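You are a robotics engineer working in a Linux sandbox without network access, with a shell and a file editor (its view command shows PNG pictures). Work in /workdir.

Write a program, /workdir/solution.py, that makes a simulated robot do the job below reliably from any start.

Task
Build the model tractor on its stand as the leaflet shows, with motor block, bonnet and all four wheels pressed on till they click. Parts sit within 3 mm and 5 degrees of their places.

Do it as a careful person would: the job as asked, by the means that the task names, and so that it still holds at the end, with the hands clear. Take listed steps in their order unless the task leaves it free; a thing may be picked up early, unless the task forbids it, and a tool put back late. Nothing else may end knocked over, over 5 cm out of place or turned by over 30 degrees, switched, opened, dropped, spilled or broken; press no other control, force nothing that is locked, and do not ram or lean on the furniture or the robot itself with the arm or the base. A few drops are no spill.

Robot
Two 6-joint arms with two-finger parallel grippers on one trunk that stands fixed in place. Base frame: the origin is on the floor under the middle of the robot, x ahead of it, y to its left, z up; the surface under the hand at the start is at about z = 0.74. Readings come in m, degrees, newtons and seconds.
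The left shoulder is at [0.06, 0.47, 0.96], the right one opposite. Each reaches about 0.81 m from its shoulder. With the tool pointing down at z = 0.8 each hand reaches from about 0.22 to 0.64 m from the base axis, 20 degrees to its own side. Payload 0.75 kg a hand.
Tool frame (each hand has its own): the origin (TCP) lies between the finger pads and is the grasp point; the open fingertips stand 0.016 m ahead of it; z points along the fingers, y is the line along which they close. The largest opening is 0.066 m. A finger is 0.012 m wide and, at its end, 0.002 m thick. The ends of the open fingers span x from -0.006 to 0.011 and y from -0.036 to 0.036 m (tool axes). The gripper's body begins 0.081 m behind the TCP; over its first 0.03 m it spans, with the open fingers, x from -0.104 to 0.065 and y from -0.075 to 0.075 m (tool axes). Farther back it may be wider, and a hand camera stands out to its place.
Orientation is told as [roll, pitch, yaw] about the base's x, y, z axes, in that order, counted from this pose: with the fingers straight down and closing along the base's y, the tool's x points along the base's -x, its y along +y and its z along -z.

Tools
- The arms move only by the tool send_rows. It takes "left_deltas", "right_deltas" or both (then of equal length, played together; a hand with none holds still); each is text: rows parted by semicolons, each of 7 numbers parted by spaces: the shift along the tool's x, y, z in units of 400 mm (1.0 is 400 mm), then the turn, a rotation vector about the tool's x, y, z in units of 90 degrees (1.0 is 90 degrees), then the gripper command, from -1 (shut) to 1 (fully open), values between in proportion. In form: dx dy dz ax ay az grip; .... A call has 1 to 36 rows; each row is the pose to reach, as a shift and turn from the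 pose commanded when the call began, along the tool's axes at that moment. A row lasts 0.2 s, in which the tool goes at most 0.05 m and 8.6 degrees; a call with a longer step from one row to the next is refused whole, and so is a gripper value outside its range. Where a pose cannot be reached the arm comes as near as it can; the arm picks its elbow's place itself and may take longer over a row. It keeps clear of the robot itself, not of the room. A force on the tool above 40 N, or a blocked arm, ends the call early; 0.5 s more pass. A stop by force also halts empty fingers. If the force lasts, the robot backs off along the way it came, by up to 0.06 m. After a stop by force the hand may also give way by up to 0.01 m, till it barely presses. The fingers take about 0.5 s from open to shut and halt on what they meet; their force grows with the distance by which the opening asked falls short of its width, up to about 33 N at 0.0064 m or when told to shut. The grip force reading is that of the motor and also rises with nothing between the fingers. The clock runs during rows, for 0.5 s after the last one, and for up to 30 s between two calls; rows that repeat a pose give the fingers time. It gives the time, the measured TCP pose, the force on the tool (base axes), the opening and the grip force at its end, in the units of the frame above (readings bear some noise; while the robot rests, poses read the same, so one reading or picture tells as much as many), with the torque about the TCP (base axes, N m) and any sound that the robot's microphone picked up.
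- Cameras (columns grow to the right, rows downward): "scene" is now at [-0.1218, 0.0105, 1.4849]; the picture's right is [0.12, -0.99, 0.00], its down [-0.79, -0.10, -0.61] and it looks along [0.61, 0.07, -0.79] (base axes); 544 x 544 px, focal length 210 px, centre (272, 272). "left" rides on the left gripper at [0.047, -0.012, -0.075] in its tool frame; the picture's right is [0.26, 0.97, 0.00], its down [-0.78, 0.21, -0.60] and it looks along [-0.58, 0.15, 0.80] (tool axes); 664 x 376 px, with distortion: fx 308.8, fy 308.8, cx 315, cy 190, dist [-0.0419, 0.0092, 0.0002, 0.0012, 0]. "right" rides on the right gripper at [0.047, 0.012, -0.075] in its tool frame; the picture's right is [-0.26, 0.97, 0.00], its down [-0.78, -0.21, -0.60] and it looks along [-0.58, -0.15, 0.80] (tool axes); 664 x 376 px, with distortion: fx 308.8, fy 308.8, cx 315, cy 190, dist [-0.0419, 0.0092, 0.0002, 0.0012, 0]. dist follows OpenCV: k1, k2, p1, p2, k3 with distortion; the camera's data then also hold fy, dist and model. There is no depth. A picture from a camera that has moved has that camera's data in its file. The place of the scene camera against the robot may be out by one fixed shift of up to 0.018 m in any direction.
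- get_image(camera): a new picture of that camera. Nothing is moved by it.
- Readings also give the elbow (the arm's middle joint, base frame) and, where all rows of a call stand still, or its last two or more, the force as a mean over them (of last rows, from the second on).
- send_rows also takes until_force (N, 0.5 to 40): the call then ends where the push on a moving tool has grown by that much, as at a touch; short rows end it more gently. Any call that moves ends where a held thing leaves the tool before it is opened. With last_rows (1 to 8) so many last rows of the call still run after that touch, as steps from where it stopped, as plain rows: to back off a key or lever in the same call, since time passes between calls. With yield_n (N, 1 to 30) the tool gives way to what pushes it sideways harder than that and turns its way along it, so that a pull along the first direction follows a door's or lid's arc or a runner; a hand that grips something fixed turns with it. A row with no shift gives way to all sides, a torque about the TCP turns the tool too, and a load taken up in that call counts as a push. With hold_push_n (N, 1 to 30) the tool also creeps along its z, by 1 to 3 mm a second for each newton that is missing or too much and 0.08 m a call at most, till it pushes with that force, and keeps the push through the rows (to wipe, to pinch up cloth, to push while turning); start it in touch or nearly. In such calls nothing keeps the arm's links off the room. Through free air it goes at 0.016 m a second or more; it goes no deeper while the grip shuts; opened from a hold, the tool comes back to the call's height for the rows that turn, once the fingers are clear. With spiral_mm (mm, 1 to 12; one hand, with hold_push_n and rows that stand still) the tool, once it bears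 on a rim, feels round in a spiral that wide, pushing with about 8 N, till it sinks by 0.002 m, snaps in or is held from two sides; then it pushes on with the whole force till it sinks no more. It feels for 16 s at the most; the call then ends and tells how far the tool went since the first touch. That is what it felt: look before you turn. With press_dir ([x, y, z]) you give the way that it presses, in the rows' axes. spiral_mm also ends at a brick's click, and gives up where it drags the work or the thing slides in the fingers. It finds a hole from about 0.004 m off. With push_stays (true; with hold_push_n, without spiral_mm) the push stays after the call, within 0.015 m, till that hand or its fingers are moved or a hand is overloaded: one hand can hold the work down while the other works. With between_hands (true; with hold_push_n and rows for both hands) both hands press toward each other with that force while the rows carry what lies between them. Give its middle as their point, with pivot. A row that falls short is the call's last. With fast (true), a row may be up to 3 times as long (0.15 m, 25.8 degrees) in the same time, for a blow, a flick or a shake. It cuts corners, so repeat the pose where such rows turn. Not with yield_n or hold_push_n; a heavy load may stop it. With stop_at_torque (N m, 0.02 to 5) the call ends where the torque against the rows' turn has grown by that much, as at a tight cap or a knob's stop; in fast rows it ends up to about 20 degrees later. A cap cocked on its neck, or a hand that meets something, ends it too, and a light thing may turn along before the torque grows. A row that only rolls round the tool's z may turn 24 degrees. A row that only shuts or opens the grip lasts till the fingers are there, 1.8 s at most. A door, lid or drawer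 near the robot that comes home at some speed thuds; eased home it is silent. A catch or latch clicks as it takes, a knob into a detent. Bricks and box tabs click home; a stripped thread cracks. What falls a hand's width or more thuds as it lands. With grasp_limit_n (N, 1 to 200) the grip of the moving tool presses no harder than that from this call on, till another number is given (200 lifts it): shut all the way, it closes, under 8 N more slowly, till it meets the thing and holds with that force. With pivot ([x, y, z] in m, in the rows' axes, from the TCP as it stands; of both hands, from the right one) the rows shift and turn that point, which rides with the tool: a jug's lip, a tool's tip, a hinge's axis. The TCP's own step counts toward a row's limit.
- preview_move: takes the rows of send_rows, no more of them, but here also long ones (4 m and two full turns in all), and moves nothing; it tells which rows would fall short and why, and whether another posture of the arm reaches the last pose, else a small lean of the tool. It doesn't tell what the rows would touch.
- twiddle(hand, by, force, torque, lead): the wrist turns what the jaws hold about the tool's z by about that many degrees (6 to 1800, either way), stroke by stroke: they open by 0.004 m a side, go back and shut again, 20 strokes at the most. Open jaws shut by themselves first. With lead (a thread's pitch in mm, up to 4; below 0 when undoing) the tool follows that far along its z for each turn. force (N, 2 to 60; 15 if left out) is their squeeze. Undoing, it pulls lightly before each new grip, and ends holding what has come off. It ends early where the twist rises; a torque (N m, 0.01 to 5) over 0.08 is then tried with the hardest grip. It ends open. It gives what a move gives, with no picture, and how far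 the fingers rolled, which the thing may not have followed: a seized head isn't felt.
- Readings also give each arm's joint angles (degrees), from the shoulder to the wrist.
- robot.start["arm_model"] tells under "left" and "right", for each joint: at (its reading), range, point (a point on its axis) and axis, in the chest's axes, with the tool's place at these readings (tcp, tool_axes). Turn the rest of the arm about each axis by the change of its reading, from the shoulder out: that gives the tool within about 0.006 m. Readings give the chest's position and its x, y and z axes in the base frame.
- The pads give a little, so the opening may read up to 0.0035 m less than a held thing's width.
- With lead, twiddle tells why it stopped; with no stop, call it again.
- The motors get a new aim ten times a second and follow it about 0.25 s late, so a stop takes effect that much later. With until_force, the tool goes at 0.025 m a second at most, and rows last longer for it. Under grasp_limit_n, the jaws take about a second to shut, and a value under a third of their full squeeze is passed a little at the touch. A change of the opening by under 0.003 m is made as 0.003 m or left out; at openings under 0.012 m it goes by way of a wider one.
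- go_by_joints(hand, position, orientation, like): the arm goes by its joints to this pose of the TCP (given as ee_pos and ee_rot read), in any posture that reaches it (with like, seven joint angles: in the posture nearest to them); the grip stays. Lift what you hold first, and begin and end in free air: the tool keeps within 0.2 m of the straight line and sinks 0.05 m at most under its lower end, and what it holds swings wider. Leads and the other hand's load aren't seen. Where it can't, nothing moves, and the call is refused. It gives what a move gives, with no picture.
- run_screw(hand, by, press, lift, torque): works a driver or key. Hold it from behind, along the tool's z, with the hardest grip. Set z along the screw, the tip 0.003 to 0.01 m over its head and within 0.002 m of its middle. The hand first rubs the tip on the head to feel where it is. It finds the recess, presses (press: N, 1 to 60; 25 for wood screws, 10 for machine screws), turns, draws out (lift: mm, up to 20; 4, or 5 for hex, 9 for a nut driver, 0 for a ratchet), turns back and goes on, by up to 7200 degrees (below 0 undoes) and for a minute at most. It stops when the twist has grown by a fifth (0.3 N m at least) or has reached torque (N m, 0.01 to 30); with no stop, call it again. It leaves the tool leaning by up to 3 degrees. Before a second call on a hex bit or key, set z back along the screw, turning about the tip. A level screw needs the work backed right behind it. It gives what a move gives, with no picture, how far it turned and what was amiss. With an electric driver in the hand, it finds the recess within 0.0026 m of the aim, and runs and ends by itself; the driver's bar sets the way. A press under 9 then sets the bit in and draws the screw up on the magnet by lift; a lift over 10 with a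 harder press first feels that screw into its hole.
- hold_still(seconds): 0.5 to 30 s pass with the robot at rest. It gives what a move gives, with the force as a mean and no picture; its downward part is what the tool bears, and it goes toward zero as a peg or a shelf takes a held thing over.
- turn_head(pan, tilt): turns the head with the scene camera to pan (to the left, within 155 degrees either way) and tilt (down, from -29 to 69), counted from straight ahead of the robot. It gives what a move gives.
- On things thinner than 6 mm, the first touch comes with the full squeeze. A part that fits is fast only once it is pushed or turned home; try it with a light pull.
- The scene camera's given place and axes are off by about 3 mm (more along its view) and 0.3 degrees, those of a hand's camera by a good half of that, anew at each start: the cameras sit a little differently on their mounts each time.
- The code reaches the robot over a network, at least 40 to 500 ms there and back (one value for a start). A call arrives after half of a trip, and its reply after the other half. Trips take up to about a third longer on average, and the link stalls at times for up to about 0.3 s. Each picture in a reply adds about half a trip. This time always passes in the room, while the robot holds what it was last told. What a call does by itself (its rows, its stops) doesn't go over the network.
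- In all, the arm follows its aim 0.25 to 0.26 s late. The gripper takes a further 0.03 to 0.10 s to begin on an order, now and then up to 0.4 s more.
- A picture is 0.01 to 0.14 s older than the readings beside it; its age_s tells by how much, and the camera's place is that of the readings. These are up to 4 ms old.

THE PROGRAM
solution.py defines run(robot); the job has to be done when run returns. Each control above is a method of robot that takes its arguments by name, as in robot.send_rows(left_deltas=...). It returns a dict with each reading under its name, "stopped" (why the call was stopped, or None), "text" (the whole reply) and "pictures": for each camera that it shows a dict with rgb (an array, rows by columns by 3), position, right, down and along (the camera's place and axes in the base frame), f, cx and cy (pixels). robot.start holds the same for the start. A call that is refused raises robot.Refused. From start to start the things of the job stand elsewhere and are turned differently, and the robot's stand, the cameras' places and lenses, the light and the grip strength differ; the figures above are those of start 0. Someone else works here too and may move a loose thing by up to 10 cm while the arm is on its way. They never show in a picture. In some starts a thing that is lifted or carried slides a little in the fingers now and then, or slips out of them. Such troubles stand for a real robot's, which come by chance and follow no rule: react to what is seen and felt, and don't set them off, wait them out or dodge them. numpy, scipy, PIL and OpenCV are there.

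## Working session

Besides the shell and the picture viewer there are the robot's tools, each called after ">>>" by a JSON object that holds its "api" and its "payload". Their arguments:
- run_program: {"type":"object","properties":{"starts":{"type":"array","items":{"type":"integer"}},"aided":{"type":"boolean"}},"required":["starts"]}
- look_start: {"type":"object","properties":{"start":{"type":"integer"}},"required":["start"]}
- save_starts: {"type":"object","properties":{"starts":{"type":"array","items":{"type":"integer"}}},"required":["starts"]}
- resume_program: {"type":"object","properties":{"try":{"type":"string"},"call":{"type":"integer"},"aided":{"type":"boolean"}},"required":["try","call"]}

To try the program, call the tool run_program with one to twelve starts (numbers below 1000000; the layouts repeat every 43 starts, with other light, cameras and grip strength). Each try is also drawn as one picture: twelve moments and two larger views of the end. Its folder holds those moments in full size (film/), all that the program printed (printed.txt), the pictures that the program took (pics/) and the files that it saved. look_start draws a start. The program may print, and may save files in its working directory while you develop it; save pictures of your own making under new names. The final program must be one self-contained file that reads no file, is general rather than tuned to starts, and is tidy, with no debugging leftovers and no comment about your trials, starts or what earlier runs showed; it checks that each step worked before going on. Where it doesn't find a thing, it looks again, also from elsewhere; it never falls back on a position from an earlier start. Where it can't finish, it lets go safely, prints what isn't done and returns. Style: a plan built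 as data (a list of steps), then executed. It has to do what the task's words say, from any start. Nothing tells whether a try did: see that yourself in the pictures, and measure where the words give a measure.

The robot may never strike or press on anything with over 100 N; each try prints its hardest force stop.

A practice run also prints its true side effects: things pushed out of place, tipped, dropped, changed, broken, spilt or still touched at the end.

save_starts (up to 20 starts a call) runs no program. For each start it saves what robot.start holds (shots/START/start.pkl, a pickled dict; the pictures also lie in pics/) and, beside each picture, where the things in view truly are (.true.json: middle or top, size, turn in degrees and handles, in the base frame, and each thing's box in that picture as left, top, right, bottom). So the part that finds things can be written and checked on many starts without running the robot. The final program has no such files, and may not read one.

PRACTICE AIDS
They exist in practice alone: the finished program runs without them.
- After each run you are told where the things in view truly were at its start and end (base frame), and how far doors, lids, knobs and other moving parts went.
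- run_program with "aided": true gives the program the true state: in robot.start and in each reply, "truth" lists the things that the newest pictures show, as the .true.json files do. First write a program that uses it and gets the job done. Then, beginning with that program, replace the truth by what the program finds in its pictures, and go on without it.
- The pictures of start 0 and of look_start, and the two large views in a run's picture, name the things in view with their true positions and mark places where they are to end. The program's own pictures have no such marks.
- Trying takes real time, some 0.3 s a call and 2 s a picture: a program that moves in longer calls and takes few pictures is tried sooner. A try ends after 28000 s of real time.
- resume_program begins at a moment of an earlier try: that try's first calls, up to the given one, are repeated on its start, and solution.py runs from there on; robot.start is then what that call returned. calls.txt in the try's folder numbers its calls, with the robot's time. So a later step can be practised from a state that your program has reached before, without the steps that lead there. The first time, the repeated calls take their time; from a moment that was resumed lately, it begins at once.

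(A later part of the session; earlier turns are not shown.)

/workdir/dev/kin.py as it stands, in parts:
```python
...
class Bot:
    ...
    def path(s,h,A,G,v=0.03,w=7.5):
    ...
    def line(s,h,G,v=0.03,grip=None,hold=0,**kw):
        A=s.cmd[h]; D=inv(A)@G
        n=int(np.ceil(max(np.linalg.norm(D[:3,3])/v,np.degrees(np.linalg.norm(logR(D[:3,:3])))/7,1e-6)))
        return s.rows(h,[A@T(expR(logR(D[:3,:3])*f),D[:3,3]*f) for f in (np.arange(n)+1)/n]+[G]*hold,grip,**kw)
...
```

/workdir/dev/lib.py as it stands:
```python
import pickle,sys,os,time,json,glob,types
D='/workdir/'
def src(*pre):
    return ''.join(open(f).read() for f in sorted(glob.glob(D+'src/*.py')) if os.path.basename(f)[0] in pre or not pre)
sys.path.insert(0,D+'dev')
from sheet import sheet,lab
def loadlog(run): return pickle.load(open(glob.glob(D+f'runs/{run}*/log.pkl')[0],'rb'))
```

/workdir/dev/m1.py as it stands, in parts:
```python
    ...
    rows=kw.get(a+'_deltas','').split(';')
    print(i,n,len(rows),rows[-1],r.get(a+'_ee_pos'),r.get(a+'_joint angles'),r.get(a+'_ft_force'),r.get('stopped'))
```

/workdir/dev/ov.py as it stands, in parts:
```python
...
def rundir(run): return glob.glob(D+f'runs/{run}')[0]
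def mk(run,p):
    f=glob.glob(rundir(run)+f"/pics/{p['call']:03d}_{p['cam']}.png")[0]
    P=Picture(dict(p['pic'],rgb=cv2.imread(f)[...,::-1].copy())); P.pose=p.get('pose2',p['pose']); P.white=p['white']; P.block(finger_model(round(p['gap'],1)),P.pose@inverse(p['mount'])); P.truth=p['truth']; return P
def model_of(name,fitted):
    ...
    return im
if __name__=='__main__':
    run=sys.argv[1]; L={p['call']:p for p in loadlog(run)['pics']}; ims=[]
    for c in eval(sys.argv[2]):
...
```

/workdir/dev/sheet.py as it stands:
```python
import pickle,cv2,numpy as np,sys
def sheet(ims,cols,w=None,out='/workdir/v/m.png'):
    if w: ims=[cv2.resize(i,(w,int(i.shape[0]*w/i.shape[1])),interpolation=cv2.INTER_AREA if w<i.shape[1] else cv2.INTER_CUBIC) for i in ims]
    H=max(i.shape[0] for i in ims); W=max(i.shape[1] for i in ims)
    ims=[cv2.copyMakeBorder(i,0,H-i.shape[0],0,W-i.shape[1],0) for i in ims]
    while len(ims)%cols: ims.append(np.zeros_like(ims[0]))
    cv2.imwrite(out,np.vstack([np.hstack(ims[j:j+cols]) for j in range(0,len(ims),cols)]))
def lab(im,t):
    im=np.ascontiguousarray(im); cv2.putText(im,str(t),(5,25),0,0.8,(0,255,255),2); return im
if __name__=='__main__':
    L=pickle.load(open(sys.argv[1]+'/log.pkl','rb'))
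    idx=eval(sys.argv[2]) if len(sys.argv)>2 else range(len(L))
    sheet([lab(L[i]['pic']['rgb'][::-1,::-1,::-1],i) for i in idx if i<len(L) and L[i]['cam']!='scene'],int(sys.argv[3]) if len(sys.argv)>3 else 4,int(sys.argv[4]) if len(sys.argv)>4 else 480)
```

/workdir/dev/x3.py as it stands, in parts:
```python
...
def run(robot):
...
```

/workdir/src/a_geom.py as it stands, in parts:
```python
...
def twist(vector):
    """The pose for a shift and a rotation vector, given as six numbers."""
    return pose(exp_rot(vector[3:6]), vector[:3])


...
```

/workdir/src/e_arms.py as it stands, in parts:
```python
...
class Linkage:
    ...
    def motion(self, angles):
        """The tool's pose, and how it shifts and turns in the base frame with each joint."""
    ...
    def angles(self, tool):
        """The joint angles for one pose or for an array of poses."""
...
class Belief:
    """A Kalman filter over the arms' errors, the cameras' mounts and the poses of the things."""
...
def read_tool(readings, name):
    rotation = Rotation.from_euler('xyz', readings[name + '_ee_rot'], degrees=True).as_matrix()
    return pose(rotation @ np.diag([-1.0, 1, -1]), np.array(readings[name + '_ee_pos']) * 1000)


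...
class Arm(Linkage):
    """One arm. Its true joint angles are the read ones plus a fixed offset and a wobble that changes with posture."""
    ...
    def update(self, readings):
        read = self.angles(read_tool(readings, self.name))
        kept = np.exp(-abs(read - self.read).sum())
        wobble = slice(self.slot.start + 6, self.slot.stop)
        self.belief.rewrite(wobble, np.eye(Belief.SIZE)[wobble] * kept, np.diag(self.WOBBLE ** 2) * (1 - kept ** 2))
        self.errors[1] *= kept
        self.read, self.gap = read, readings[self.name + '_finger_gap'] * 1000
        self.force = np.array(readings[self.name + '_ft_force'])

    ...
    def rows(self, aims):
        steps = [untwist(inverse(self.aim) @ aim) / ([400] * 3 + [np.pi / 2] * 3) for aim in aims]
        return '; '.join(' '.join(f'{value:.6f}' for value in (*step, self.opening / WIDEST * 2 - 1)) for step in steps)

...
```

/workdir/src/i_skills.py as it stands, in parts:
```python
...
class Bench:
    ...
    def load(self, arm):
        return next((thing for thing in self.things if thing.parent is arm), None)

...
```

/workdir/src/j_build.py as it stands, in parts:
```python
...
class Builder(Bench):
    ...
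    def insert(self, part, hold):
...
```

View /workdir/v/m.png

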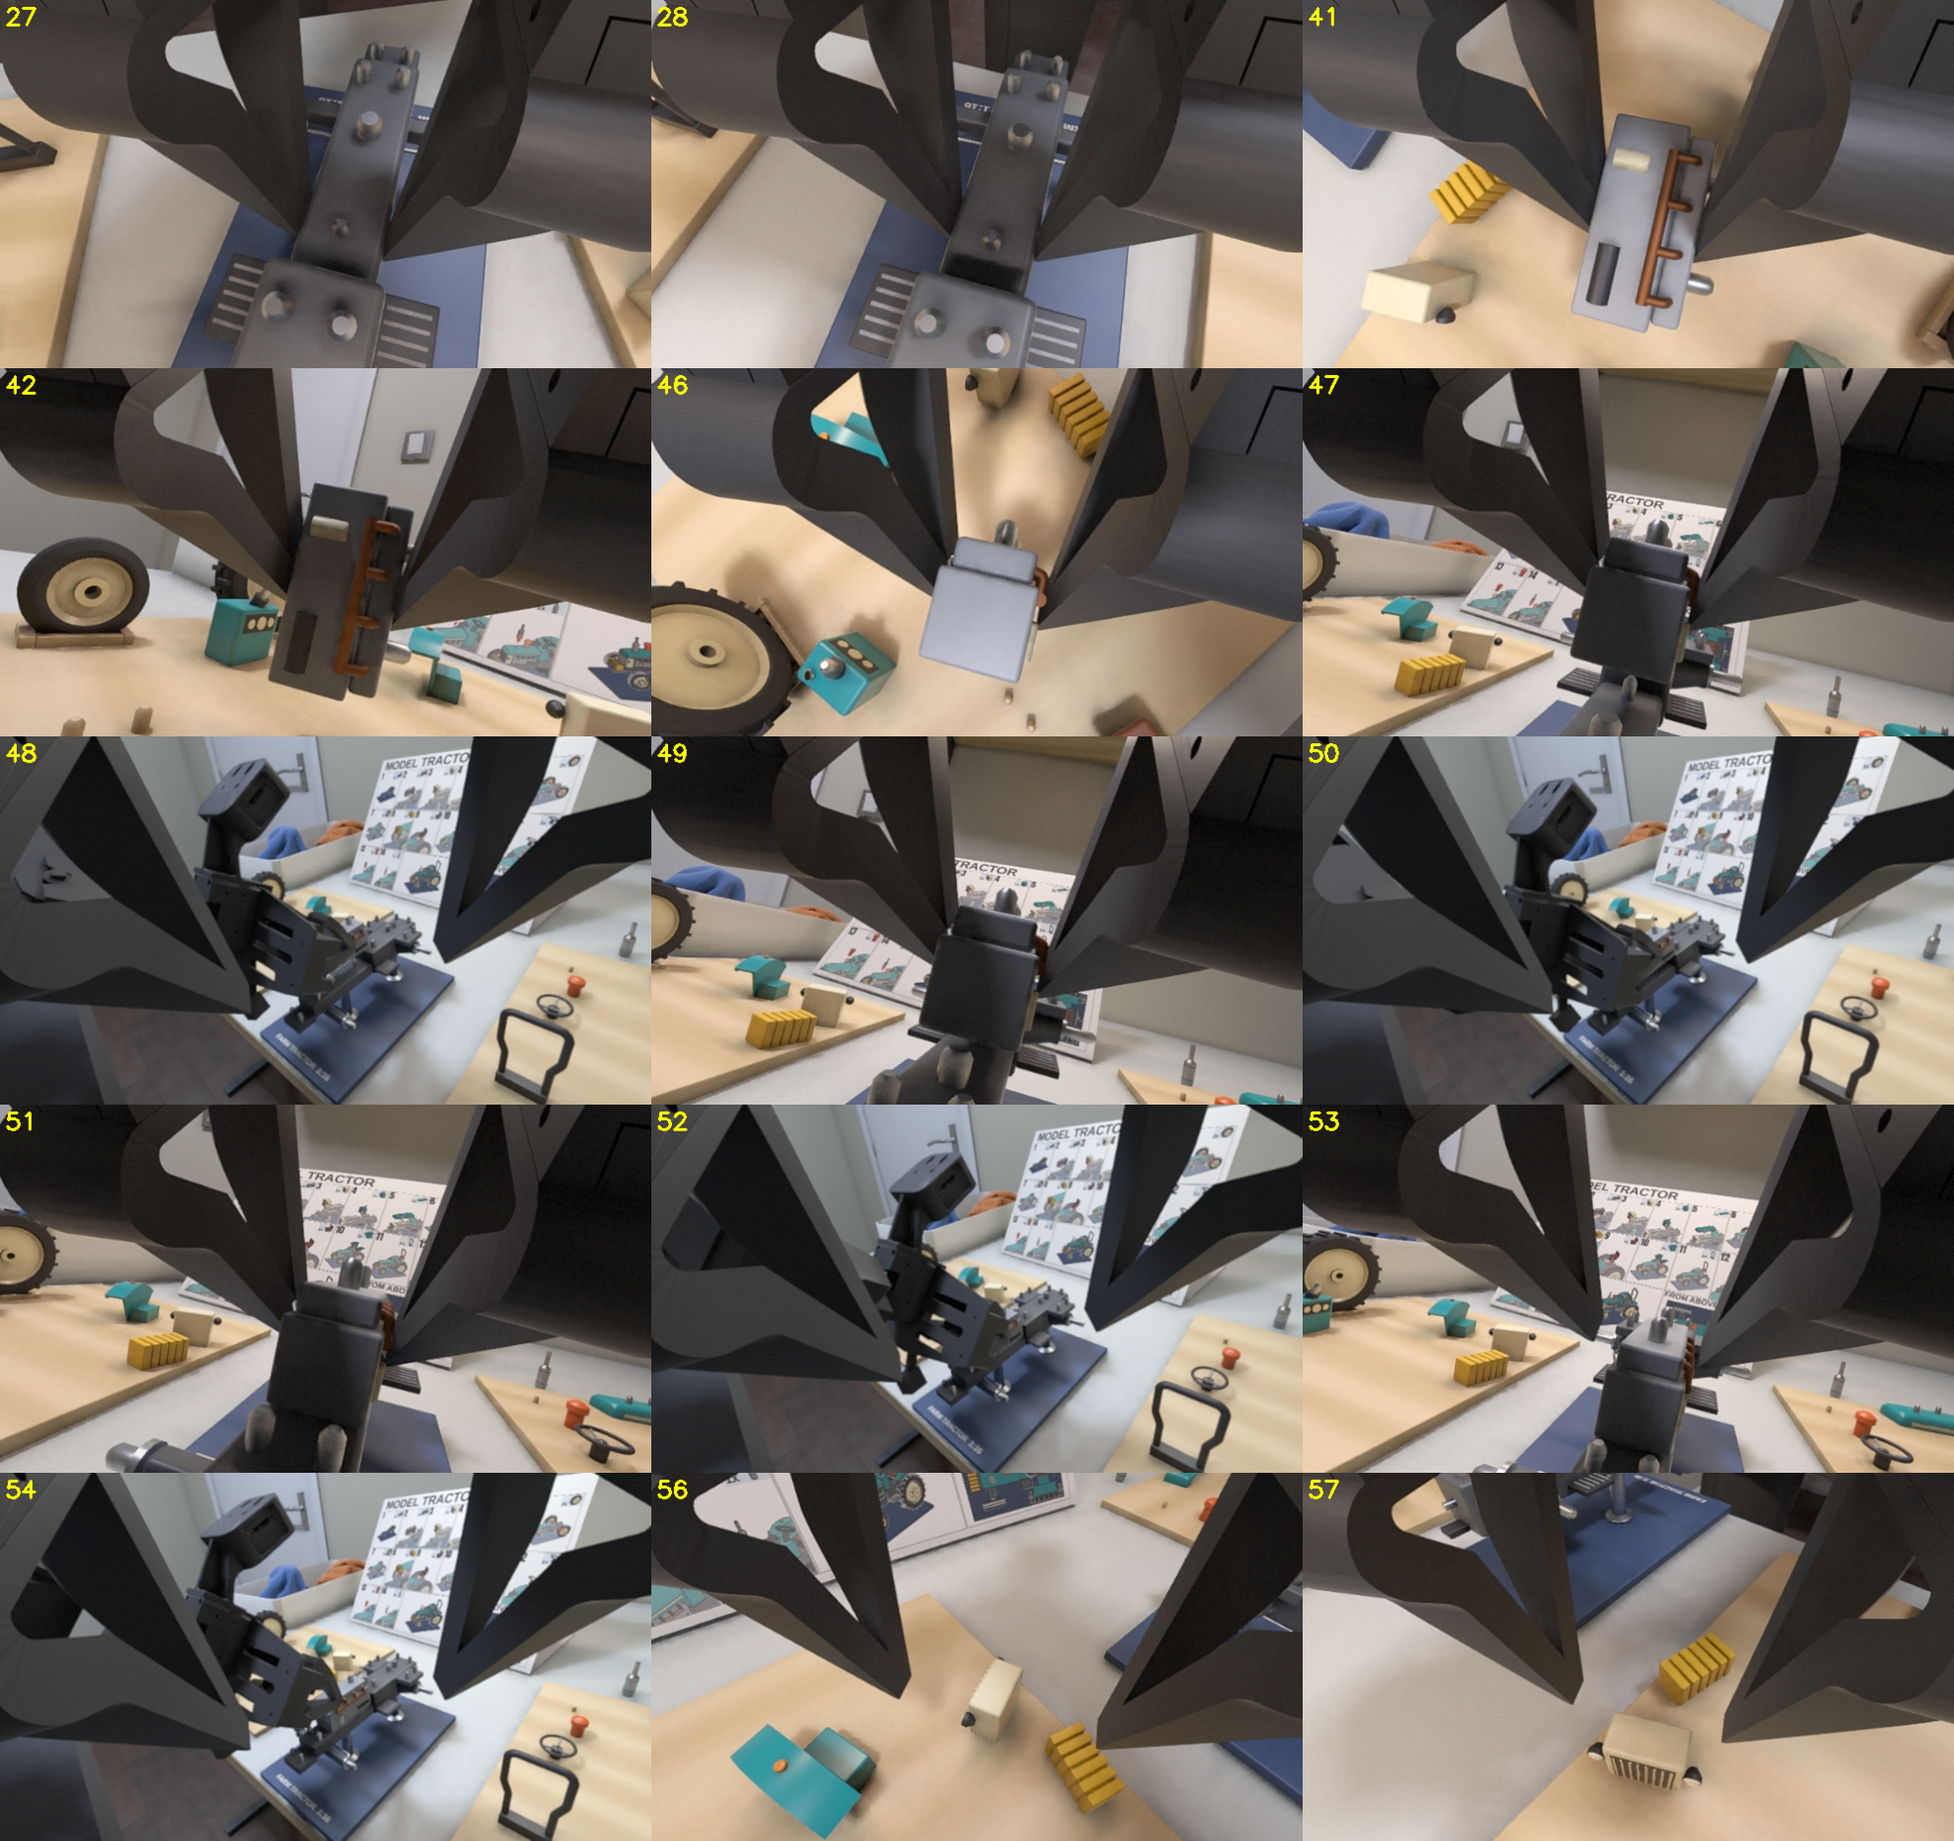

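```bash
cd /workdir; ls runs/011_start4/pics | wc -l; ls runs/011_start4/pics | grep png | tr '\n' ' '; tail -5 runs/011_start4/calls.txt | cut -c1-150; du -sh runs/*| tail -4; df -h . | tail -1
```

```text
196
000_left.png 000_right.png 000_scene.png 004_left.png 006_left.png 009_left.png 011_left.png 014_left.png 017_left.png 021_right.png 023_right.png 026_right.png 028_right.png 031_right.png 034_right.png 037_right.png 039_right.png 042_right.png 044_right.png 047_right.png 049_right.png 052_right.png 056_left.png 058_left.png 061_left.png 063_left.png 066_left.png 068_left.png 071_left.png 074_left.png 091_left.png 094_right.png 098_left.png 100_left.png 103_left.png 111_left.png 113_left.png 123_left.png 125_left.png 129_left.png 135_left.png 138_left.png 145_left.png 148_left.png 150_left.png 156_left.png 161_left.png 162_right.png 165_left.png 166_right.png 194_left.png 195_right.png 199_left.png 200_right.png 215_left.png 216_right.png 220_left.png 222_left.png 225_left.png 227_left.png 229_left.png 231_left.png 233_left.png 235_left.png 238_left.png 245_left.png 248_left.png 249_right.png 255_left.png 256_right.png 275_left.png 276_right.png 279_left.png 280_right.png 284_left.png 287_left.png 289_left.png 295_left.png 298_left.png 299_right.png 313_left.png 314_right.png 334_left.png 335_right.png 338_left.png 339_right.png 342_right.png 345_right.png 347_right.png 349_right.png 351_right.png 360_right.png 363_right.png 364_left.png 372_right.png 373_left.png 394_right.png 395_left.png 349 713.3 s send_rows
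350 713.5 s get_image
351 714.1 s get_image
352 716.6 s send_rows
353 723.2 s send_rows
65M	runs/010_start4
59M	runs/011_start2
83M	runs/011_start3
65M	runs/011_start4
/dev/vda        252G  2.8G   79G   4% /
```

```bash
cd /workdir; python3 - <<'E'
s=open('dev/ov.py').read()
s=s.replace('''    f=glob.glob(rundir(run)+f"/pics/{p['call']:03d}_{p['cam']}.png")[0]
''','''    f=p['file']
''').replace("def mk(run,p):","""def pics(run):
    L=loadlog(run)['pics']; fs=sorted((f for f in glob.glob(rundir(run)+'/pics/*.png') if not os.path.basename(f).startswith('000') and 'scene' not in f),key=lambda f:int(os.path.basename(f).split('_')[0]))
    for p,f in zip(L,fs[-len(L):]): p['file']=f
    return L
def mk(p):""").replace("loadlog(run)['pics']}; ims","pics(run)}; ims").replace("mk(run,p)","mk(p)")
open('dev/ov.py','w').write(s)
E
rm v/m.png; python3 dev/ov.py 011_start4 '[320,321,329,330,350,351]' 2 900
```

```text
(no output)
```

View /workdir/v/m.png

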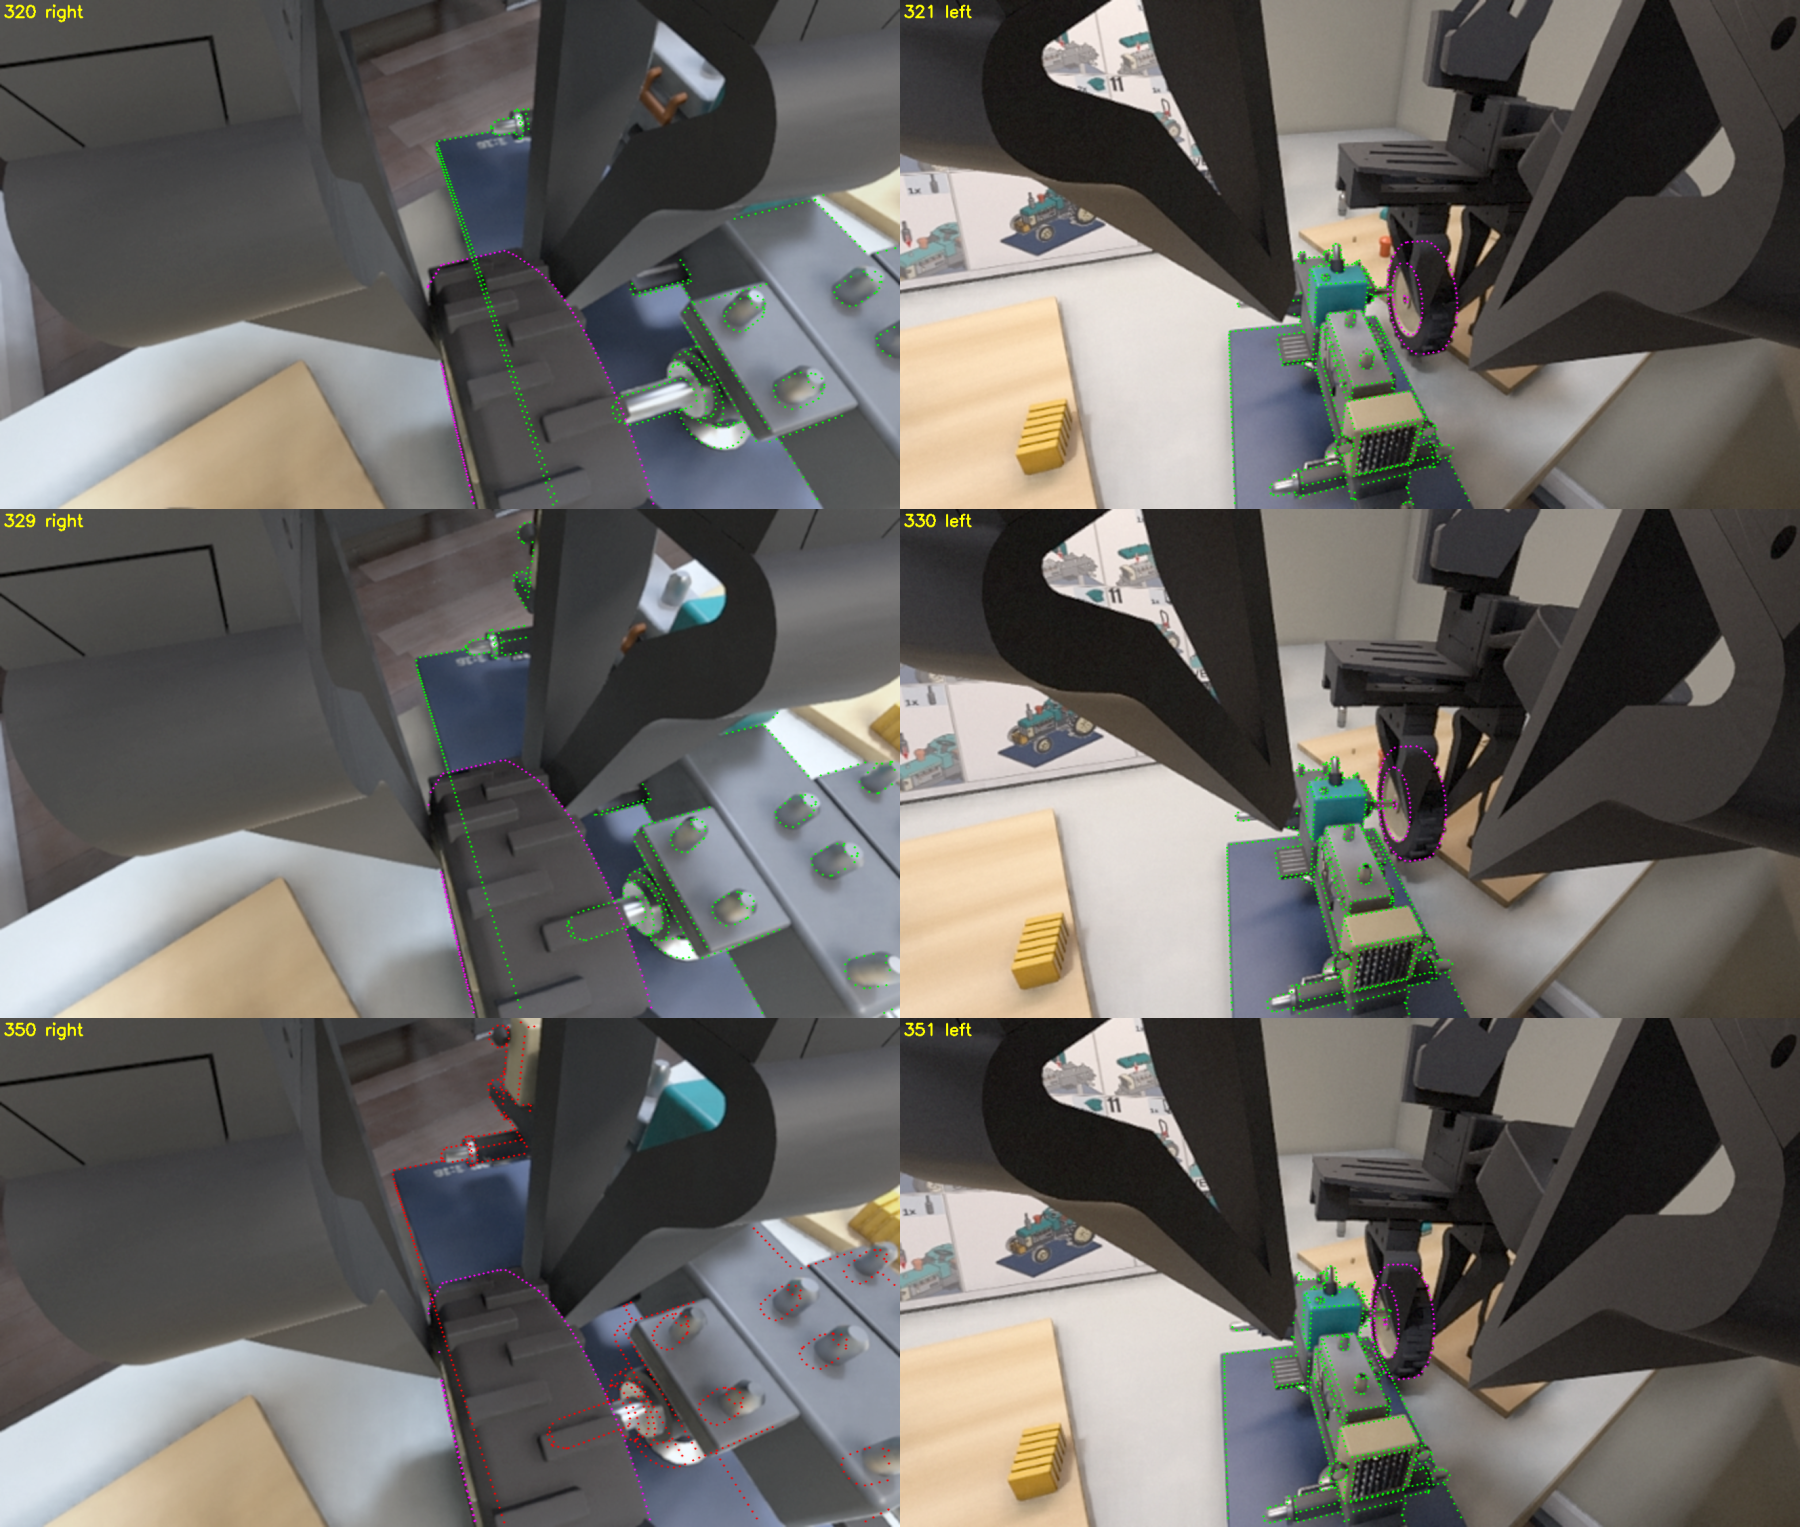

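```bash
cd /workdir; cat > dev/m2.py <<'E'
import sys; sys.path.insert(0,'/workdir/dev')
from lib import *
exec(src()); np.set_printoptions(precision=2,suppress=True,linewidth=170)
L=loadlog('011_start2'); name,rows=L['ident']
st=pickle.load(open(D+'shots/2/start.pkl','rb')); arm=Arm(name,st,Belief())
E=[];T=[]
for j,m,e,read,w in rows:
    tool,J=arm.motion(read); J=J.copy(); J[:3]/=1000
    tau=-J.T@w; E.append(e); T.append(tau)
    print(j,m,'e',np.degrees(e),'dq',np.degrees(read-rows[0][3]),'tau',tau)
E=np.array(E);T=np.array(T)
for j in range(6):
    p=np.polyfit(E[:,j],T[:,j],1); print(j,p,np.std(np.polyval(p,E[:,j])-T[:,j]))
E
python3 dev/m2.py
```

```text
0 1 e [ 1.01  1.12  0.6  -0.9  -0.07 -0.55] dq [0. 0. 0. 0. 0. 0.] tau [ 0.72  4.76  0.37 -0.26 -1.69 -0.21]
0 2 e [ 2.43  1.08  0.69 -0.66 -0.15 -0.64] dq [ 0.09  0.04 -0.09 -0.24  0.07  0.09] tau [ 3.01  8.81  6.22 -0.06  1.8  -0.14]
0 0 e [-0.55  1.06  0.75 -0.66 -0.19 -0.63] dq [ 0.06  0.06 -0.15 -0.25  0.12  0.08] tau [-1.43  4.15 -0.   -0.59 -1.85 -0.12]
0 -1 e [-1.94  1.11  0.61 -1.01 -0.05 -0.36] dq [-0.04  0.02 -0.01  0.11 -0.03 -0.19] tau [-1.75  8.36  5.95 -1.06  1.69 -0.11]
0 -2 e [-3.33  1.04  0.71 -1.33 -0.17 -0.14] dq [-0.16  0.08 -0.12  0.43  0.1  -0.41] tau [-4.36  4.97  1.43 -1.39 -0.94 -0.  ]
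0 0 e [-0.41  0.97  0.84 -1.11 -0.3  -0.41] dq [-0.07  0.15 -0.24  0.21  0.22 -0.14] tau [ 0.21  7.71  4.44 -0.77  0.54 -0.07]
1 1 e [-0.41  1.75  0.88 -1.11 -0.32 -0.41] dq [-0.08  0.17 -0.29  0.21  0.24 -0.14] tau [-0.83  9.69  4.61 -0.81 -0.33 -0.  ]
1 2 e [-0.42  2.47  0.99 -1.1  -0.35 -0.43] dq [-0.07  0.25 -0.39  0.2   0.27 -0.12] tau [-0.03 14.83  7.58 -0.92  0.19  0.01]
1 3 e [-0.41  3.25  0.7  -1.31  0.08 -0.38] dq [-0.08  0.27 -0.1   0.4  -0.15 -0.17] tau [-0.45 13.83  5.08 -1.06 -1.55 -0.05]
1 0 e [-0.43  0.72  1.02 -1.17 -0.31 -0.39] dq [-0.06  0.4  -0.42  0.27  0.23 -0.16] tau [-0.67  4.02  1.59 -0.76 -0.23 -0.07]
2 1 e [-0.43  0.72  2.02 -1.17 -0.31 -0.39] dq [-0.06  0.4  -0.42  0.27  0.23 -0.16] tau [-0.1   9.2   7.79 -1.07  3.28 -0.14]
2 2 e [-0.47  1.27  1.88 -1.14  0.79 -0.23] dq [-0.02 -0.15  0.72  0.23 -0.86 -0.32] tau [-0.41 10.37 10.12 -1.1   4.75 -0.05]
2 0 e [-0.45  0.63  1.17 -1.08 -0.43 -0.36] dq [-0.03  0.49 -0.57  0.18  0.36 -0.19] tau [-1.25  3.47  0.2  -0.59 -1.22 -0.12]
2 -1 e [-0.46  0.61  0.2  -1.08 -0.45 -0.37] dq [-0.03  0.51 -0.6   0.18  0.37 -0.17] tau [-0.32  4.66  2.09 -0.67 -0.38 -0.13]
2 -2 e [-0.51  0.05  0.36 -0.84 -1.51 -0.53] dq [ 0.02  1.07 -1.76 -0.06  1.43 -0.02] tau [-0.92  1.43 -2.99 -0.37 -3.76 -0.13]
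2 0 e [-0.52  0.48  1.46 -0.88 -0.66 -0.54] dq [ 0.04  0.64 -0.86 -0.02  0.59 -0.01] tau [-0.26  8.15  5.71 -0.66  1.53 -0.09]
3 1 e [ 0.04  0.67  0.73 -0.28 -0.06  0.39] dq [-0.53  0.46 -0.14  1.88 -0.02 -0.94] tau [ 0.8   7.48  5.87 -0.1   2.26  0.11]
3 2 e [ 0.56  0.42  0.94  0.59 -0.39  0.99] dq [-1.05  0.7  -0.35  3.51  0.32 -1.54] tau [ 0.98  2.62 -0.43  0.77 -1.37  0.27]
3 0 e [-0.37  0.66  0.84 -1.44 -0.07 -0.19] dq [-0.11  0.46 -0.24  0.54 -0.   -0.36] tau [-1.11  4.95  2.46 -0.92  0.15 -0.07]
3 -1 e [-1.02  0.73  0.92 -1.87 -0.02 -1.26] dq [ 0.54  0.39 -0.32 -1.53 -0.05  0.71] tau [-1.31  5.8   3.   -1.29  0.11 -0.3 ]
3 -2 e [-1.74  0.85  0.89 -2.04  0.06 -2.16] dq [ 1.25  0.27 -0.29 -3.86 -0.13  1.61] tau [-2.29  4.24  1.04 -1.48 -0.96 -0.5 ]
3 0 e [-0.54  0.53  1.09 -0.75 -0.32 -0.55] dq [ 0.06  0.59 -0.49 -0.15  0.24 -0.  ] tau [-1.35  2.39 -0.22 -0.34 -1.14 -0.1 ]
4 1 e [-0.53  0.48  1.22 -0.71  0.66 -0.57] dq [ 0.05  0.64 -0.63 -0.19  0.47  0.02] tau [-0.89  3.49  3.9  -0.42  2.31 -0.03]
4 2 e [-0.46  0.45  1.32 -0.89  1.54 -0.44] dq [-0.02  0.67 -0.72 -0.02  0.79 -0.11] tau [-0.57  4.69  6.34 -0.49  4.4  -0.02]
4 0 e [-0.5   0.38  1.42 -0.77 -0.93 -0.63] dq [ 0.02  0.74 -0.82 -0.13  0.85  0.08] tau [-0.61  5.48  2.63 -0.48 -0.17 -0.08]
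4 -1 e [-0.51  0.44  1.25 -0.82 -1.88 -0.59] dq [ 0.02  0.68 -0.65 -0.08  0.6   0.04] tau [-0.23  8.75  4.22 -0.77 -0.25 -0.1 ]
4 -2 e [-0.53  0.48  1.17 -0.76 -2.95 -0.63] dq [ 0.04  0.64 -0.57 -0.14  0.48  0.08] tau [-0.28  9.05  2.24 -0.6  -2.41 -0.09]
4 0 e [-0.52  0.69  0.73 -0.82 -0.2  -0.56] dq [ 0.03  0.43 -0.13 -0.08  0.12  0.01] tau [ 0.06  8.49  5.73 -0.56  1.38 -0.07]
5 1 e [-0.48  0.45  1.22 -0.85 -0.72  1.75] dq [-0.    0.67 -0.62 -0.05  0.64  0.2 ] tau [-1.2   2.99 -0.92 -0.28 -2.16  0.24]
5 2 e [-0.6   0.52  1.09 -0.54 -0.56  3.54] dq [ 0.11  0.6  -0.5  -0.37  0.49  0.91] tau [-0.46  5.98  2.41 -0.28 -0.51  0.55]
5 0 e [-0.59  0.49  1.17 -0.56 -0.64 -1.25] dq [ 0.1   0.63 -0.57 -0.34  0.56  0.7 ] tau [-0.41  5.97  3.42 -0.54  0.4  -0.18]
5 -1 e [-0.53  0.42  1.28 -0.72 -0.74 -3.16] dq [ 0.04  0.7  -0.68 -0.18  0.67  0.11] tau [-0.53  4.69  0.95 -0.54 -1.25 -0.45]
5 -2 e [-0.43  0.49  1.05 -1.05 -0.49 -3.94] dq [-0.06  0.63 -0.45  0.15  0.42 -1.61] tau [-0.49  7.95  5.4  -1.02  1.45 -0.56]
5 0 e [-0.44  0.44  1.16 -0.99 -0.65  0.04] dq [-0.05  0.68 -0.56  0.09  0.57 -0.59] tau [-0.98  2.79 -0.83 -0.46 -2.01 -0.07]
0 [70.42  0.02] 0.43090877032437
1 [211.88   3.32] 2.1149211856683983
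2 [168.28   0.19] 2.718627043026238
3 [50.19  0.17] 0.19319904860807233
4 [89.91  0.65] 1.507486366642462
5 [ 9.11 -0.01] 0.05840718510976053
```

```bash
cd /workdir; cat > dev/m3.py <<'E'
import sys; sys.path.insert(0,'/workdir/dev')
from lib import *
exec(src()); np.set_printoptions(precision=2,suppress=True,linewidth=170,formatter={'float':lambda v:'%5.2f'%v})
def replay(run):
    L=loadlog(run); st=pickle.load(open(D+f'shots/{int(run.split("start")[1])%43}/start.pkl','rb'))
    arms={n:Arm(n,st,Belief()) for n in('left','right')}; out=[]
    for i,(n,kw,r) in enumerate(L['calls']):
        for a,arm in arms.items():
            if n=='send_rows' and a+'_deltas' in kw:
                rows=np.array([[float(v) for v in row.split()] for row in kw[a+'_deltas'].split(';')])
                before=arm.angles(arm.aim); aims=[arm.aim@twist(row[:6]*([400]*3+[np.pi/2]*3)) for row in rows]; arm.aim=aims[-1]
                read=arm.angles(read_tool(r,a)); out.append(dict(call=i+1,arm=a,before=before,cmds=arm.angles(np.array(aims)),read0=arm.read,read=read,gap=r[a+'_finger_gap'],F=r[a+'_ft_force'],odd='reach' in r['text'] or r['stopped'])); arm.read=read
    return out
if __name__=='__main__':
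  for o in replay(sys.argv[1]):
    if int(sys.argv[2])<=o['call']<=int(sys.argv[3]): print(o['call'],o['arm'][0],'%2d'%len(o['cmds']),'dcmd',np.degrees(o['cmds'][-1]-o['before']),'dq',np.degrees(o['read']-o['read0']),'e',np.degrees(o['cmds'][-1]-o['read']))
E
python3 dev/m3.py 011_start3 171 196; python3 dev/m3.py 011_start4 318 348
```

```text
171 r 12 dcmd [-36.93 23.04 -2.90  2.31 -47.00 -0.12] dq [-36.97 22.54 -2.86  2.85 -46.27 -0.64] e [ 0.01  0.46 -0.31 -0.19 -0.15  0.09]
174 l  5 dcmd [ 0.09  2.62  1.05 -0.34 -1.97  0.19] dq [-0.03  0.61  1.14 -0.35 -2.15  0.56] e [ 0.18  0.31  0.48 -0.07 -0.21  0.17]
175 l  2 dcmd [ 0.16  0.00 -0.00  0.34 -0.05 -0.03] dq [ 0.31  0.07 -0.08 -0.07  0.08  0.23] e [ 0.02  0.24  0.56  0.34 -0.34 -0.09]
178 l  2 dcmd [-0.15 -0.42  0.04  0.33 -0.11 -0.15] dq [-0.02  0.02  0.05  0.60 -0.03 -0.07] e [-0.10 -0.20  0.55  0.07 -0.42 -0.18]
179 l  2 dcmd [-0.12  0.00 -0.00 -0.26 -0.16 -0.09] dq [ 0.00 -0.02  0.09 -0.37 -0.08 -0.01] e [-0.23 -0.18  0.45  0.17 -0.50 -0.26]
180 l  2 dcmd [-0.12  0.00 -0.00  0.10 -0.19 -0.08] dq [-0.14  0.03 -0.03  0.04 -0.22 -0.16] e [-0.20 -0.21  0.48  0.23 -0.47 -0.18]
181 l  2 dcmd [ 0.02 -0.00  0.00  0.07  0.05  0.07] dq [ 0.00  0.01  0.01  0.00 -0.01 -0.00] e [-0.19 -0.21  0.47  0.30 -0.41 -0.10]
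182 l  2 dcmd [ 0.02 -0.00  0.00  0.07  0.05  0.07] dq [ 0.00  0.01  0.01  0.00 -0.01 -0.00] e [-0.17 -0.22  0.46  0.37 -0.35 -0.03]
183 l 11 dcmd [ 0.02  0.20 -0.10  0.06  0.25  0.08] dq [ 0.01 -0.33 -0.06  0.26  0.20  0.06] e [-0.16  0.31  0.42  0.16 -0.29 -0.01]
184 l  2 dcmd [ 0.01  0.11  0.05 -0.20 -0.02  0.02] dq [-0.05  0.13  0.22  0.09 -0.29  0.02] e [-0.10  0.30  0.26 -0.12 -0.03 -0.01]
185 l  2 dcmd [ 0.05 -0.00  0.00 -0.27  0.04 -0.01] dq [ 0.00 -0.01  0.09  0.00 -0.07 -0.00] e [-0.05  0.31  0.17 -0.39  0.09 -0.02]
186 l  2 dcmd [ 0.05  0.00 -0.00 -0.26  0.01 -0.01] dq [ 0.02  0.05 -0.07 -0.73  0.14  0.10] e [-0.03  0.27  0.24  0.08 -0.04 -0.13]
187 l  2 dcmd [ 0.04  0.00 -0.00  0.43 -0.06 -0.09] dq [-0.01  0.06  0.13  0.13  0.14  0.06] e [ 0.02  0.21  0.11  0.38 -0.24 -0.28]
188 l 12 dcmd [ 0.05 -0.02 -0.41  0.31  0.15 -0.16] dq [ 0.02 -0.21 -0.88  0.52  0.23 -0.19] e [ 0.05  0.40  0.58  0.18 -0.32 -0.25]
189 l  2 dcmd [ 0.03  0.27  0.16 -0.20  0.29  0.03] dq [-0.03  0.05  0.44  0.00 -0.12 -0.34] e [ 0.11  0.61  0.30 -0.03  0.09  0.11]
190 l  2 dcmd [ 0.05  0.09  0.05 -0.19  0.04  0.35] dq [-0.01  0.19  0.14 -0.01  0.03 -0.01] e [ 0.17  0.51  0.21 -0.21  0.10  0.47]
191 l  2 dcmd [ 0.06  0.00 -0.00 -0.16 -0.17  0.35] dq [ 0.07  0.22 -0.08 -0.18  0.21  0.62] e [ 0.16  0.29  0.28 -0.19 -0.28  0.21]
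192 l  4 dcmd [-0.00  0.33  0.40  0.00 -0.73 -0.01] dq [ 0.03  0.18  0.18 -0.12 -0.70 -0.06] e [ 0.12  0.44  0.50 -0.07 -0.31  0.27]
193 l 19 dcmd [ 0.03  0.28  0.06 -0.15  0.03 -0.06] dq [ 0.18  0.52 -0.24 -0.47  0.01  0.20] e [-0.03  0.20  0.80  0.26 -0.29  0.00]
194 l  3 dcmd [ 0.19  0.27 -0.32 -0.45 -0.37  0.20] dq [ 0.02  0.17  0.02 -0.08 -0.25  0.04] e [ 0.13  0.31  0.46 -0.11 -0.42  0.17]
195 l  3 dcmd [ 0.02  0.41  0.10 -0.07  0.13  0.03] dq [ 0.02  0.03 -0.03 -0.09 -0.06  0.05] e [ 0.13  0.69  0.59 -0.10 -0.23  0.16]
196 l  3 dcmd [ 0.03 -0.40 -0.30 -0.09 -0.05  0.05] dq [ 0.06 -0.00 -0.02 -0.15  0.04  0.20] e [ 0.09  0.29  0.30 -0.04 -0.32  0.00]
318 r 15 dcmd [-30.02 23.88 -36.45 -4.77 22.76 -48.81] dq [-29.84 23.26 -38.80 -4.10 23.72 -48.79] e [ 0.41 -1.00  2.06 -0.28 -0.87  0.07]
319 l 12 dcmd [29.99 26.25 -4.74  0.35 -47.98 -2.13] dq [30.87 25.44 -5.49 -2.32 -46.64 -0.78] e [ 0.15  3.18  0.44 -0.13  0.58  0.05]
322 r  3 dcmd [-0.70  2.13 -4.84  0.26  1.98 -1.12] dq [-0.54  2.02 -3.67 -0.03  1.70 -1.07] e [ 0.25 -0.89  0.89  0.01 -0.58  0.01]
323 r  2 dcmd [-0.07  0.00 -1.29  1.23  1.46 -0.92] dq [-0.13  0.15 -1.29  1.26  1.43 -0.97] e [ 0.31 -1.04  0.89 -0.03 -0.55  0.07]
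324 r  2 dcmd [ 0.23 -0.00 -0.36 -0.44  0.44  0.35] dq [ 0.09  0.02 -0.49 -0.37  0.36  0.13] e [ 0.45 -1.06  1.02 -0.10 -0.48  0.29]
325 r  2 dcmd [ 0.27  0.02  0.00 -0.40  0.25  0.46] dq [-0.00 -0.00  0.01  0.00 -0.01  0.10] e [ 0.72 -1.03  1.02 -0.50 -0.22  0.65]
326 r  2 dcmd [ 0.27  0.02  0.00 -0.40  0.25  0.36] dq [ 0.30  0.00 -0.06 -0.47  0.28  0.54] e [ 0.70 -1.02  1.07 -0.43 -0.24  0.47]
327 r  8 dcmd [ 0.03 -1.43  2.93  0.08 -2.66 -0.00] dq [ 0.29 -2.12  3.95 -0.01 -2.98  0.10] e [ 0.44 -0.33  0.05 -0.34  0.07  0.36]
328 r  2 dcmd [-0.22  0.17  0.00  0.07 -0.65 -0.01] dq [-0.19  0.66 -0.93 -0.00  0.26  0.03] e [ 0.41 -0.82  0.98 -0.27 -0.84  0.32]
331 r  3 dcmd [-0.39 -1.80  1.26  0.84 -0.60 -0.77] dq [-0.25  0.04  0.20  0.51 -0.37 -0.53] e [ 0.27 -2.66  2.05  0.06 -1.08  0.08]
332 r  2 dcmd [-0.16 -0.21 -0.00  0.38  0.23 -0.29] dq [-0.25 -0.10  0.28  0.47 -0.10 -0.32] e [ 0.37 -2.77  1.76 -0.03 -0.74  0.11]
333 r  2 dcmd [ 0.08 -0.25  0.00 -0.03  0.06 -0.01] dq [ 0.01 -0.41  0.47 -0.06 -0.25  0.03] e [ 0.44 -2.61  1.29 -0.00 -0.44  0.07]
334 r  2 dcmd [ 0.10 -0.07 -0.00 -0.02 -0.13  0.03] dq [ 0.01 -0.01 -0.04 -0.00  0.05  0.01] e [ 0.53 -2.67  1.34 -0.02 -0.62  0.09]
335 r  2 dcmd [ 0.10 -0.04  0.00 -0.03 -0.14  0.02] dq [-0.01 -0.01 -0.06  0.10  0.05 -0.14] e [ 0.64 -2.71  1.40 -0.15 -0.81  0.25]
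336 r  7 dcmd [ 0.12  1.52 -0.88 -0.16  0.19  0.17] dq [ 0.46 -0.38 -0.31 -0.09 -0.25  0.33] e [ 0.30 -0.80  0.83 -0.22 -0.37  0.09]
337 r  2 dcmd [-0.27  0.51  0.00 -0.26  0.45 -0.01] dq [-0.47  0.30 -0.01  0.03  0.15 -0.39] e [ 0.50 -0.59  0.84 -0.51 -0.07  0.48]
338 r  2 dcmd [ 0.15  0.23 -0.00 -0.16  0.27  0.27] dq [ 0.04  0.18  0.09 -0.46  0.37  0.28] e [ 0.61 -0.54  0.75 -0.21 -0.16  0.47]
339 r  2 dcmd [ 0.09  0.01 -0.00  0.36 -0.20 -0.04] dq [ 0.21  0.24 -0.19  0.06  0.14  0.19] e [ 0.49 -0.76  0.94  0.09 -0.50  0.25]
340 r  2 dcmd [-0.18 -0.00 -0.22  0.44  0.01 -0.35] dq [ 0.00  0.09 -0.13  0.44  0.03 -0.24] e [ 0.30 -0.85  0.85  0.10 -0.51  0.14]
341 r  8 dcmd [-0.13 -0.31  0.32 -0.11 -0.38  0.00] dq [-0.18 -0.50  0.46 -0.00 -0.68 -0.08] e [ 0.36 -0.66  0.72 -0.01 -0.21  0.22]
342 r  2 dcmd [ 0.07  0.12 -0.00 -0.13  0.18  0.11] dq [-0.01  0.12 -0.12  0.03  0.10 -0.02] e [ 0.44 -0.65  0.84 -0.17 -0.14  0.35]
343 r  2 dcmd [ 0.08  0.07  0.00 -0.14  0.18  0.11] dq [-0.02  0.41 -0.61  0.03  1.02 -0.02] e [ 0.54 -0.99  1.44 -0.34 -0.98  0.48]
344 r  2 dcmd [ 0.06 -0.00 -0.04 -0.10 -0.25  0.04] dq [ 0.03  0.17 -0.35 -0.06 -0.02  0.06] e [ 0.58 -1.16  1.75 -0.37 -1.21  0.46]
345 r  5 dcmd [-0.21  1.71 -3.28 -0.01  1.58 -0.15] dq [ 0.00  1.32 -2.56  0.00  2.13 -0.91] e [ 0.37 -0.77  1.03 -0.39 -1.76  1.23]
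346 r 20 dcmd [-0.50 -0.51  0.44 -0.71 -0.27 -0.10] dq [ 0.24  0.19  0.14 -0.71 -0.52 -0.46] e [-0.37 -1.47  1.33 -0.39 -1.51  1.59]
347 r 19 dcmd [ 0.24  0.19  0.14 -0.73 -0.52 -0.45] dq [ 0.35  0.03  0.22 -0.89 -0.74  0.22] e [-0.48 -1.30  1.24 -0.22 -1.29  0.92]
348 r 20 dcmd [ 0.35  0.03  0.22 -0.92 -0.74  0.22] dq [ 0.36  0.12  0.27 -1.14 -0.94  1.01] e [-0.50 -1.40  1.19 -0.01 -1.09  0.13]
```

```bash
cd /workdir; python3 - <<'E'
import json,glob
d=json.load(open(glob.glob('shots/2/pics/*scene.true.json')[0]))
d=d if isinstance(d,list) else d.get('things',d)
for t in d: print({k:v for k,v in t.items() if k not in('box',)})
E
```

```text
{'name': 'tractor chassis on its stand', 'centre': [0.468, -0.015, 0.784], 'size': [0.124, 0.21, 0.088], 'yaw': -90.0, 'tilt': 0, 'foot_top_z': [0.74, 0.828]}
{'name': 'radiator grille', 'centre': [0.417, 0.139, 0.764], 'size': [0.043, 0.016, 0.03], 'yaw': 150.0, 'tilt': 0, 'foot_top_z': [0.749, 0.779]}
{'name': 'dash and fuel tank', 'centre': [0.389, 0.267, 0.771], 'size': [0.03, 0.023, 0.044], 'yaw': 162.0, 'tilt': 0, 'foot_top_z': [0.749, 0.793]}
{'name': 'steering wheel', 'centre': [0.487, -0.192, 0.757], 'size': [0.032, 0.032, 0.017], 'yaw': 178.0, 'tilt': 0, 'foot_top_z': [0.749, 0.766]}
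{'name': 'exhaust stack', 'centre': [0.634, -0.143, 0.764], 'size': [0.012, 0.012, 0.048], 'yaw': 113.0, 'tilt': 0, 'foot_top_z': [0.74, 0.788]}
{'name': 'air cleaner', 'centre': [0.443, -0.265, 0.76], 'size': [0.016, 0.016, 0.022], 'yaw': -90.0, 'tilt': 0, 'foot_top_z': [0.749, 0.771]}
{'name': 'brown tractor seat', 'centre': [0.524, 0.272, 0.766], 'size': [0.03, 0.028, 0.035], 'yaw': -112.0, 'tilt': 0, 'foot_top_z': [0.749, 0.784]}
{'name': 'roll bar', 'centre': [0.353, -0.182, 0.789], 'size': [0.05, 0.01, 0.08], 'yaw': -90.0, 'tilt': 0, 'foot_top_z': [0.749, 0.829]}
{'name': 'front ballast', 'centre': [0.391, 0.191, 0.758], 'size': [0.034, 0.018, 0.018], 'yaw': 35.0, 'tilt': 0, 'foot_top_z': [0.749, 0.767]}
{'name': 'mudguard', 'centre': [0.343, 0.141, 0.766], 'size': [0.032, 0.056, 0.034], 'yaw': -80.0, 'tilt': 0, 'foot_top_z': [0.749, 0.783]}
{'name': 'mudguard', 'centre': [0.312, -0.229, 0.766], 'size': [0.032, 0.056, 0.034], 'yaw': 163.0, 'tilt': 0, 'foot_top_z': [0.749, 0.783]}
{'name': 'grey motor block', 'centre': [0.597, 0.29, 0.763], 'size': [0.028, 0.058, 0.038], 'yaw': 62.0, 'tilt': 90, 'foot_top_z': [0.749, 0.777]}
{'name': 'teal bonnet', 'centre': [0.595, -0.251, 0.76], 'size': [0.033, 0.081, 0.022], 'yaw': -164.0, 'tilt': 0, 'foot_top_z': [0.749, 0.771]}
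{'name': 'rear tractor wheel', 'centre': [0.478, 0.322, 0.791], 'size': [0.083, 0.083, 0.022], 'yaw': 0.0, 'tilt': 90, 'foot_top_z': [0.749, 0.832]}
{'name': 'front tractor wheel', 'centre': [0.373, 0.326, 0.773], 'size': [0.047, 0.047, 0.014], 'yaw': -2.0, 'tilt': 90, 'foot_top_z': [0.749, 0.796]}
{'name': 'rear tractor wheel', 'centre': [0.463, -0.361, 0.791], 'size': [0.083, 0.083, 0.022], 'yaw': 3.0, 'tilt': 90, 'foot_top_z': [0.749, 0.832]}
```

```bash
cd /workdir; python3 - <<'E'
import cv2,glob,numpy as np,sys
sys.path.insert(0,'dev')
from sheet import sheet,lab
ims=[]
for s in (2,4,5,8,25,35):
    im=cv2.imread(glob.glob(f'shots/{s}/pics/*scene.png')[0])[0:260,100:500]
    im=cv2.resize(im,None,fx=2,fy=2,interpolation=cv2.INTER_CUBIC)
    for x in range(0,800,100): cv2.line(im,(x,0),(x,8),(0,0,255))
    ims.append(lab(im,s))
sheet(ims,2)
E
```

```text
(no output)
```

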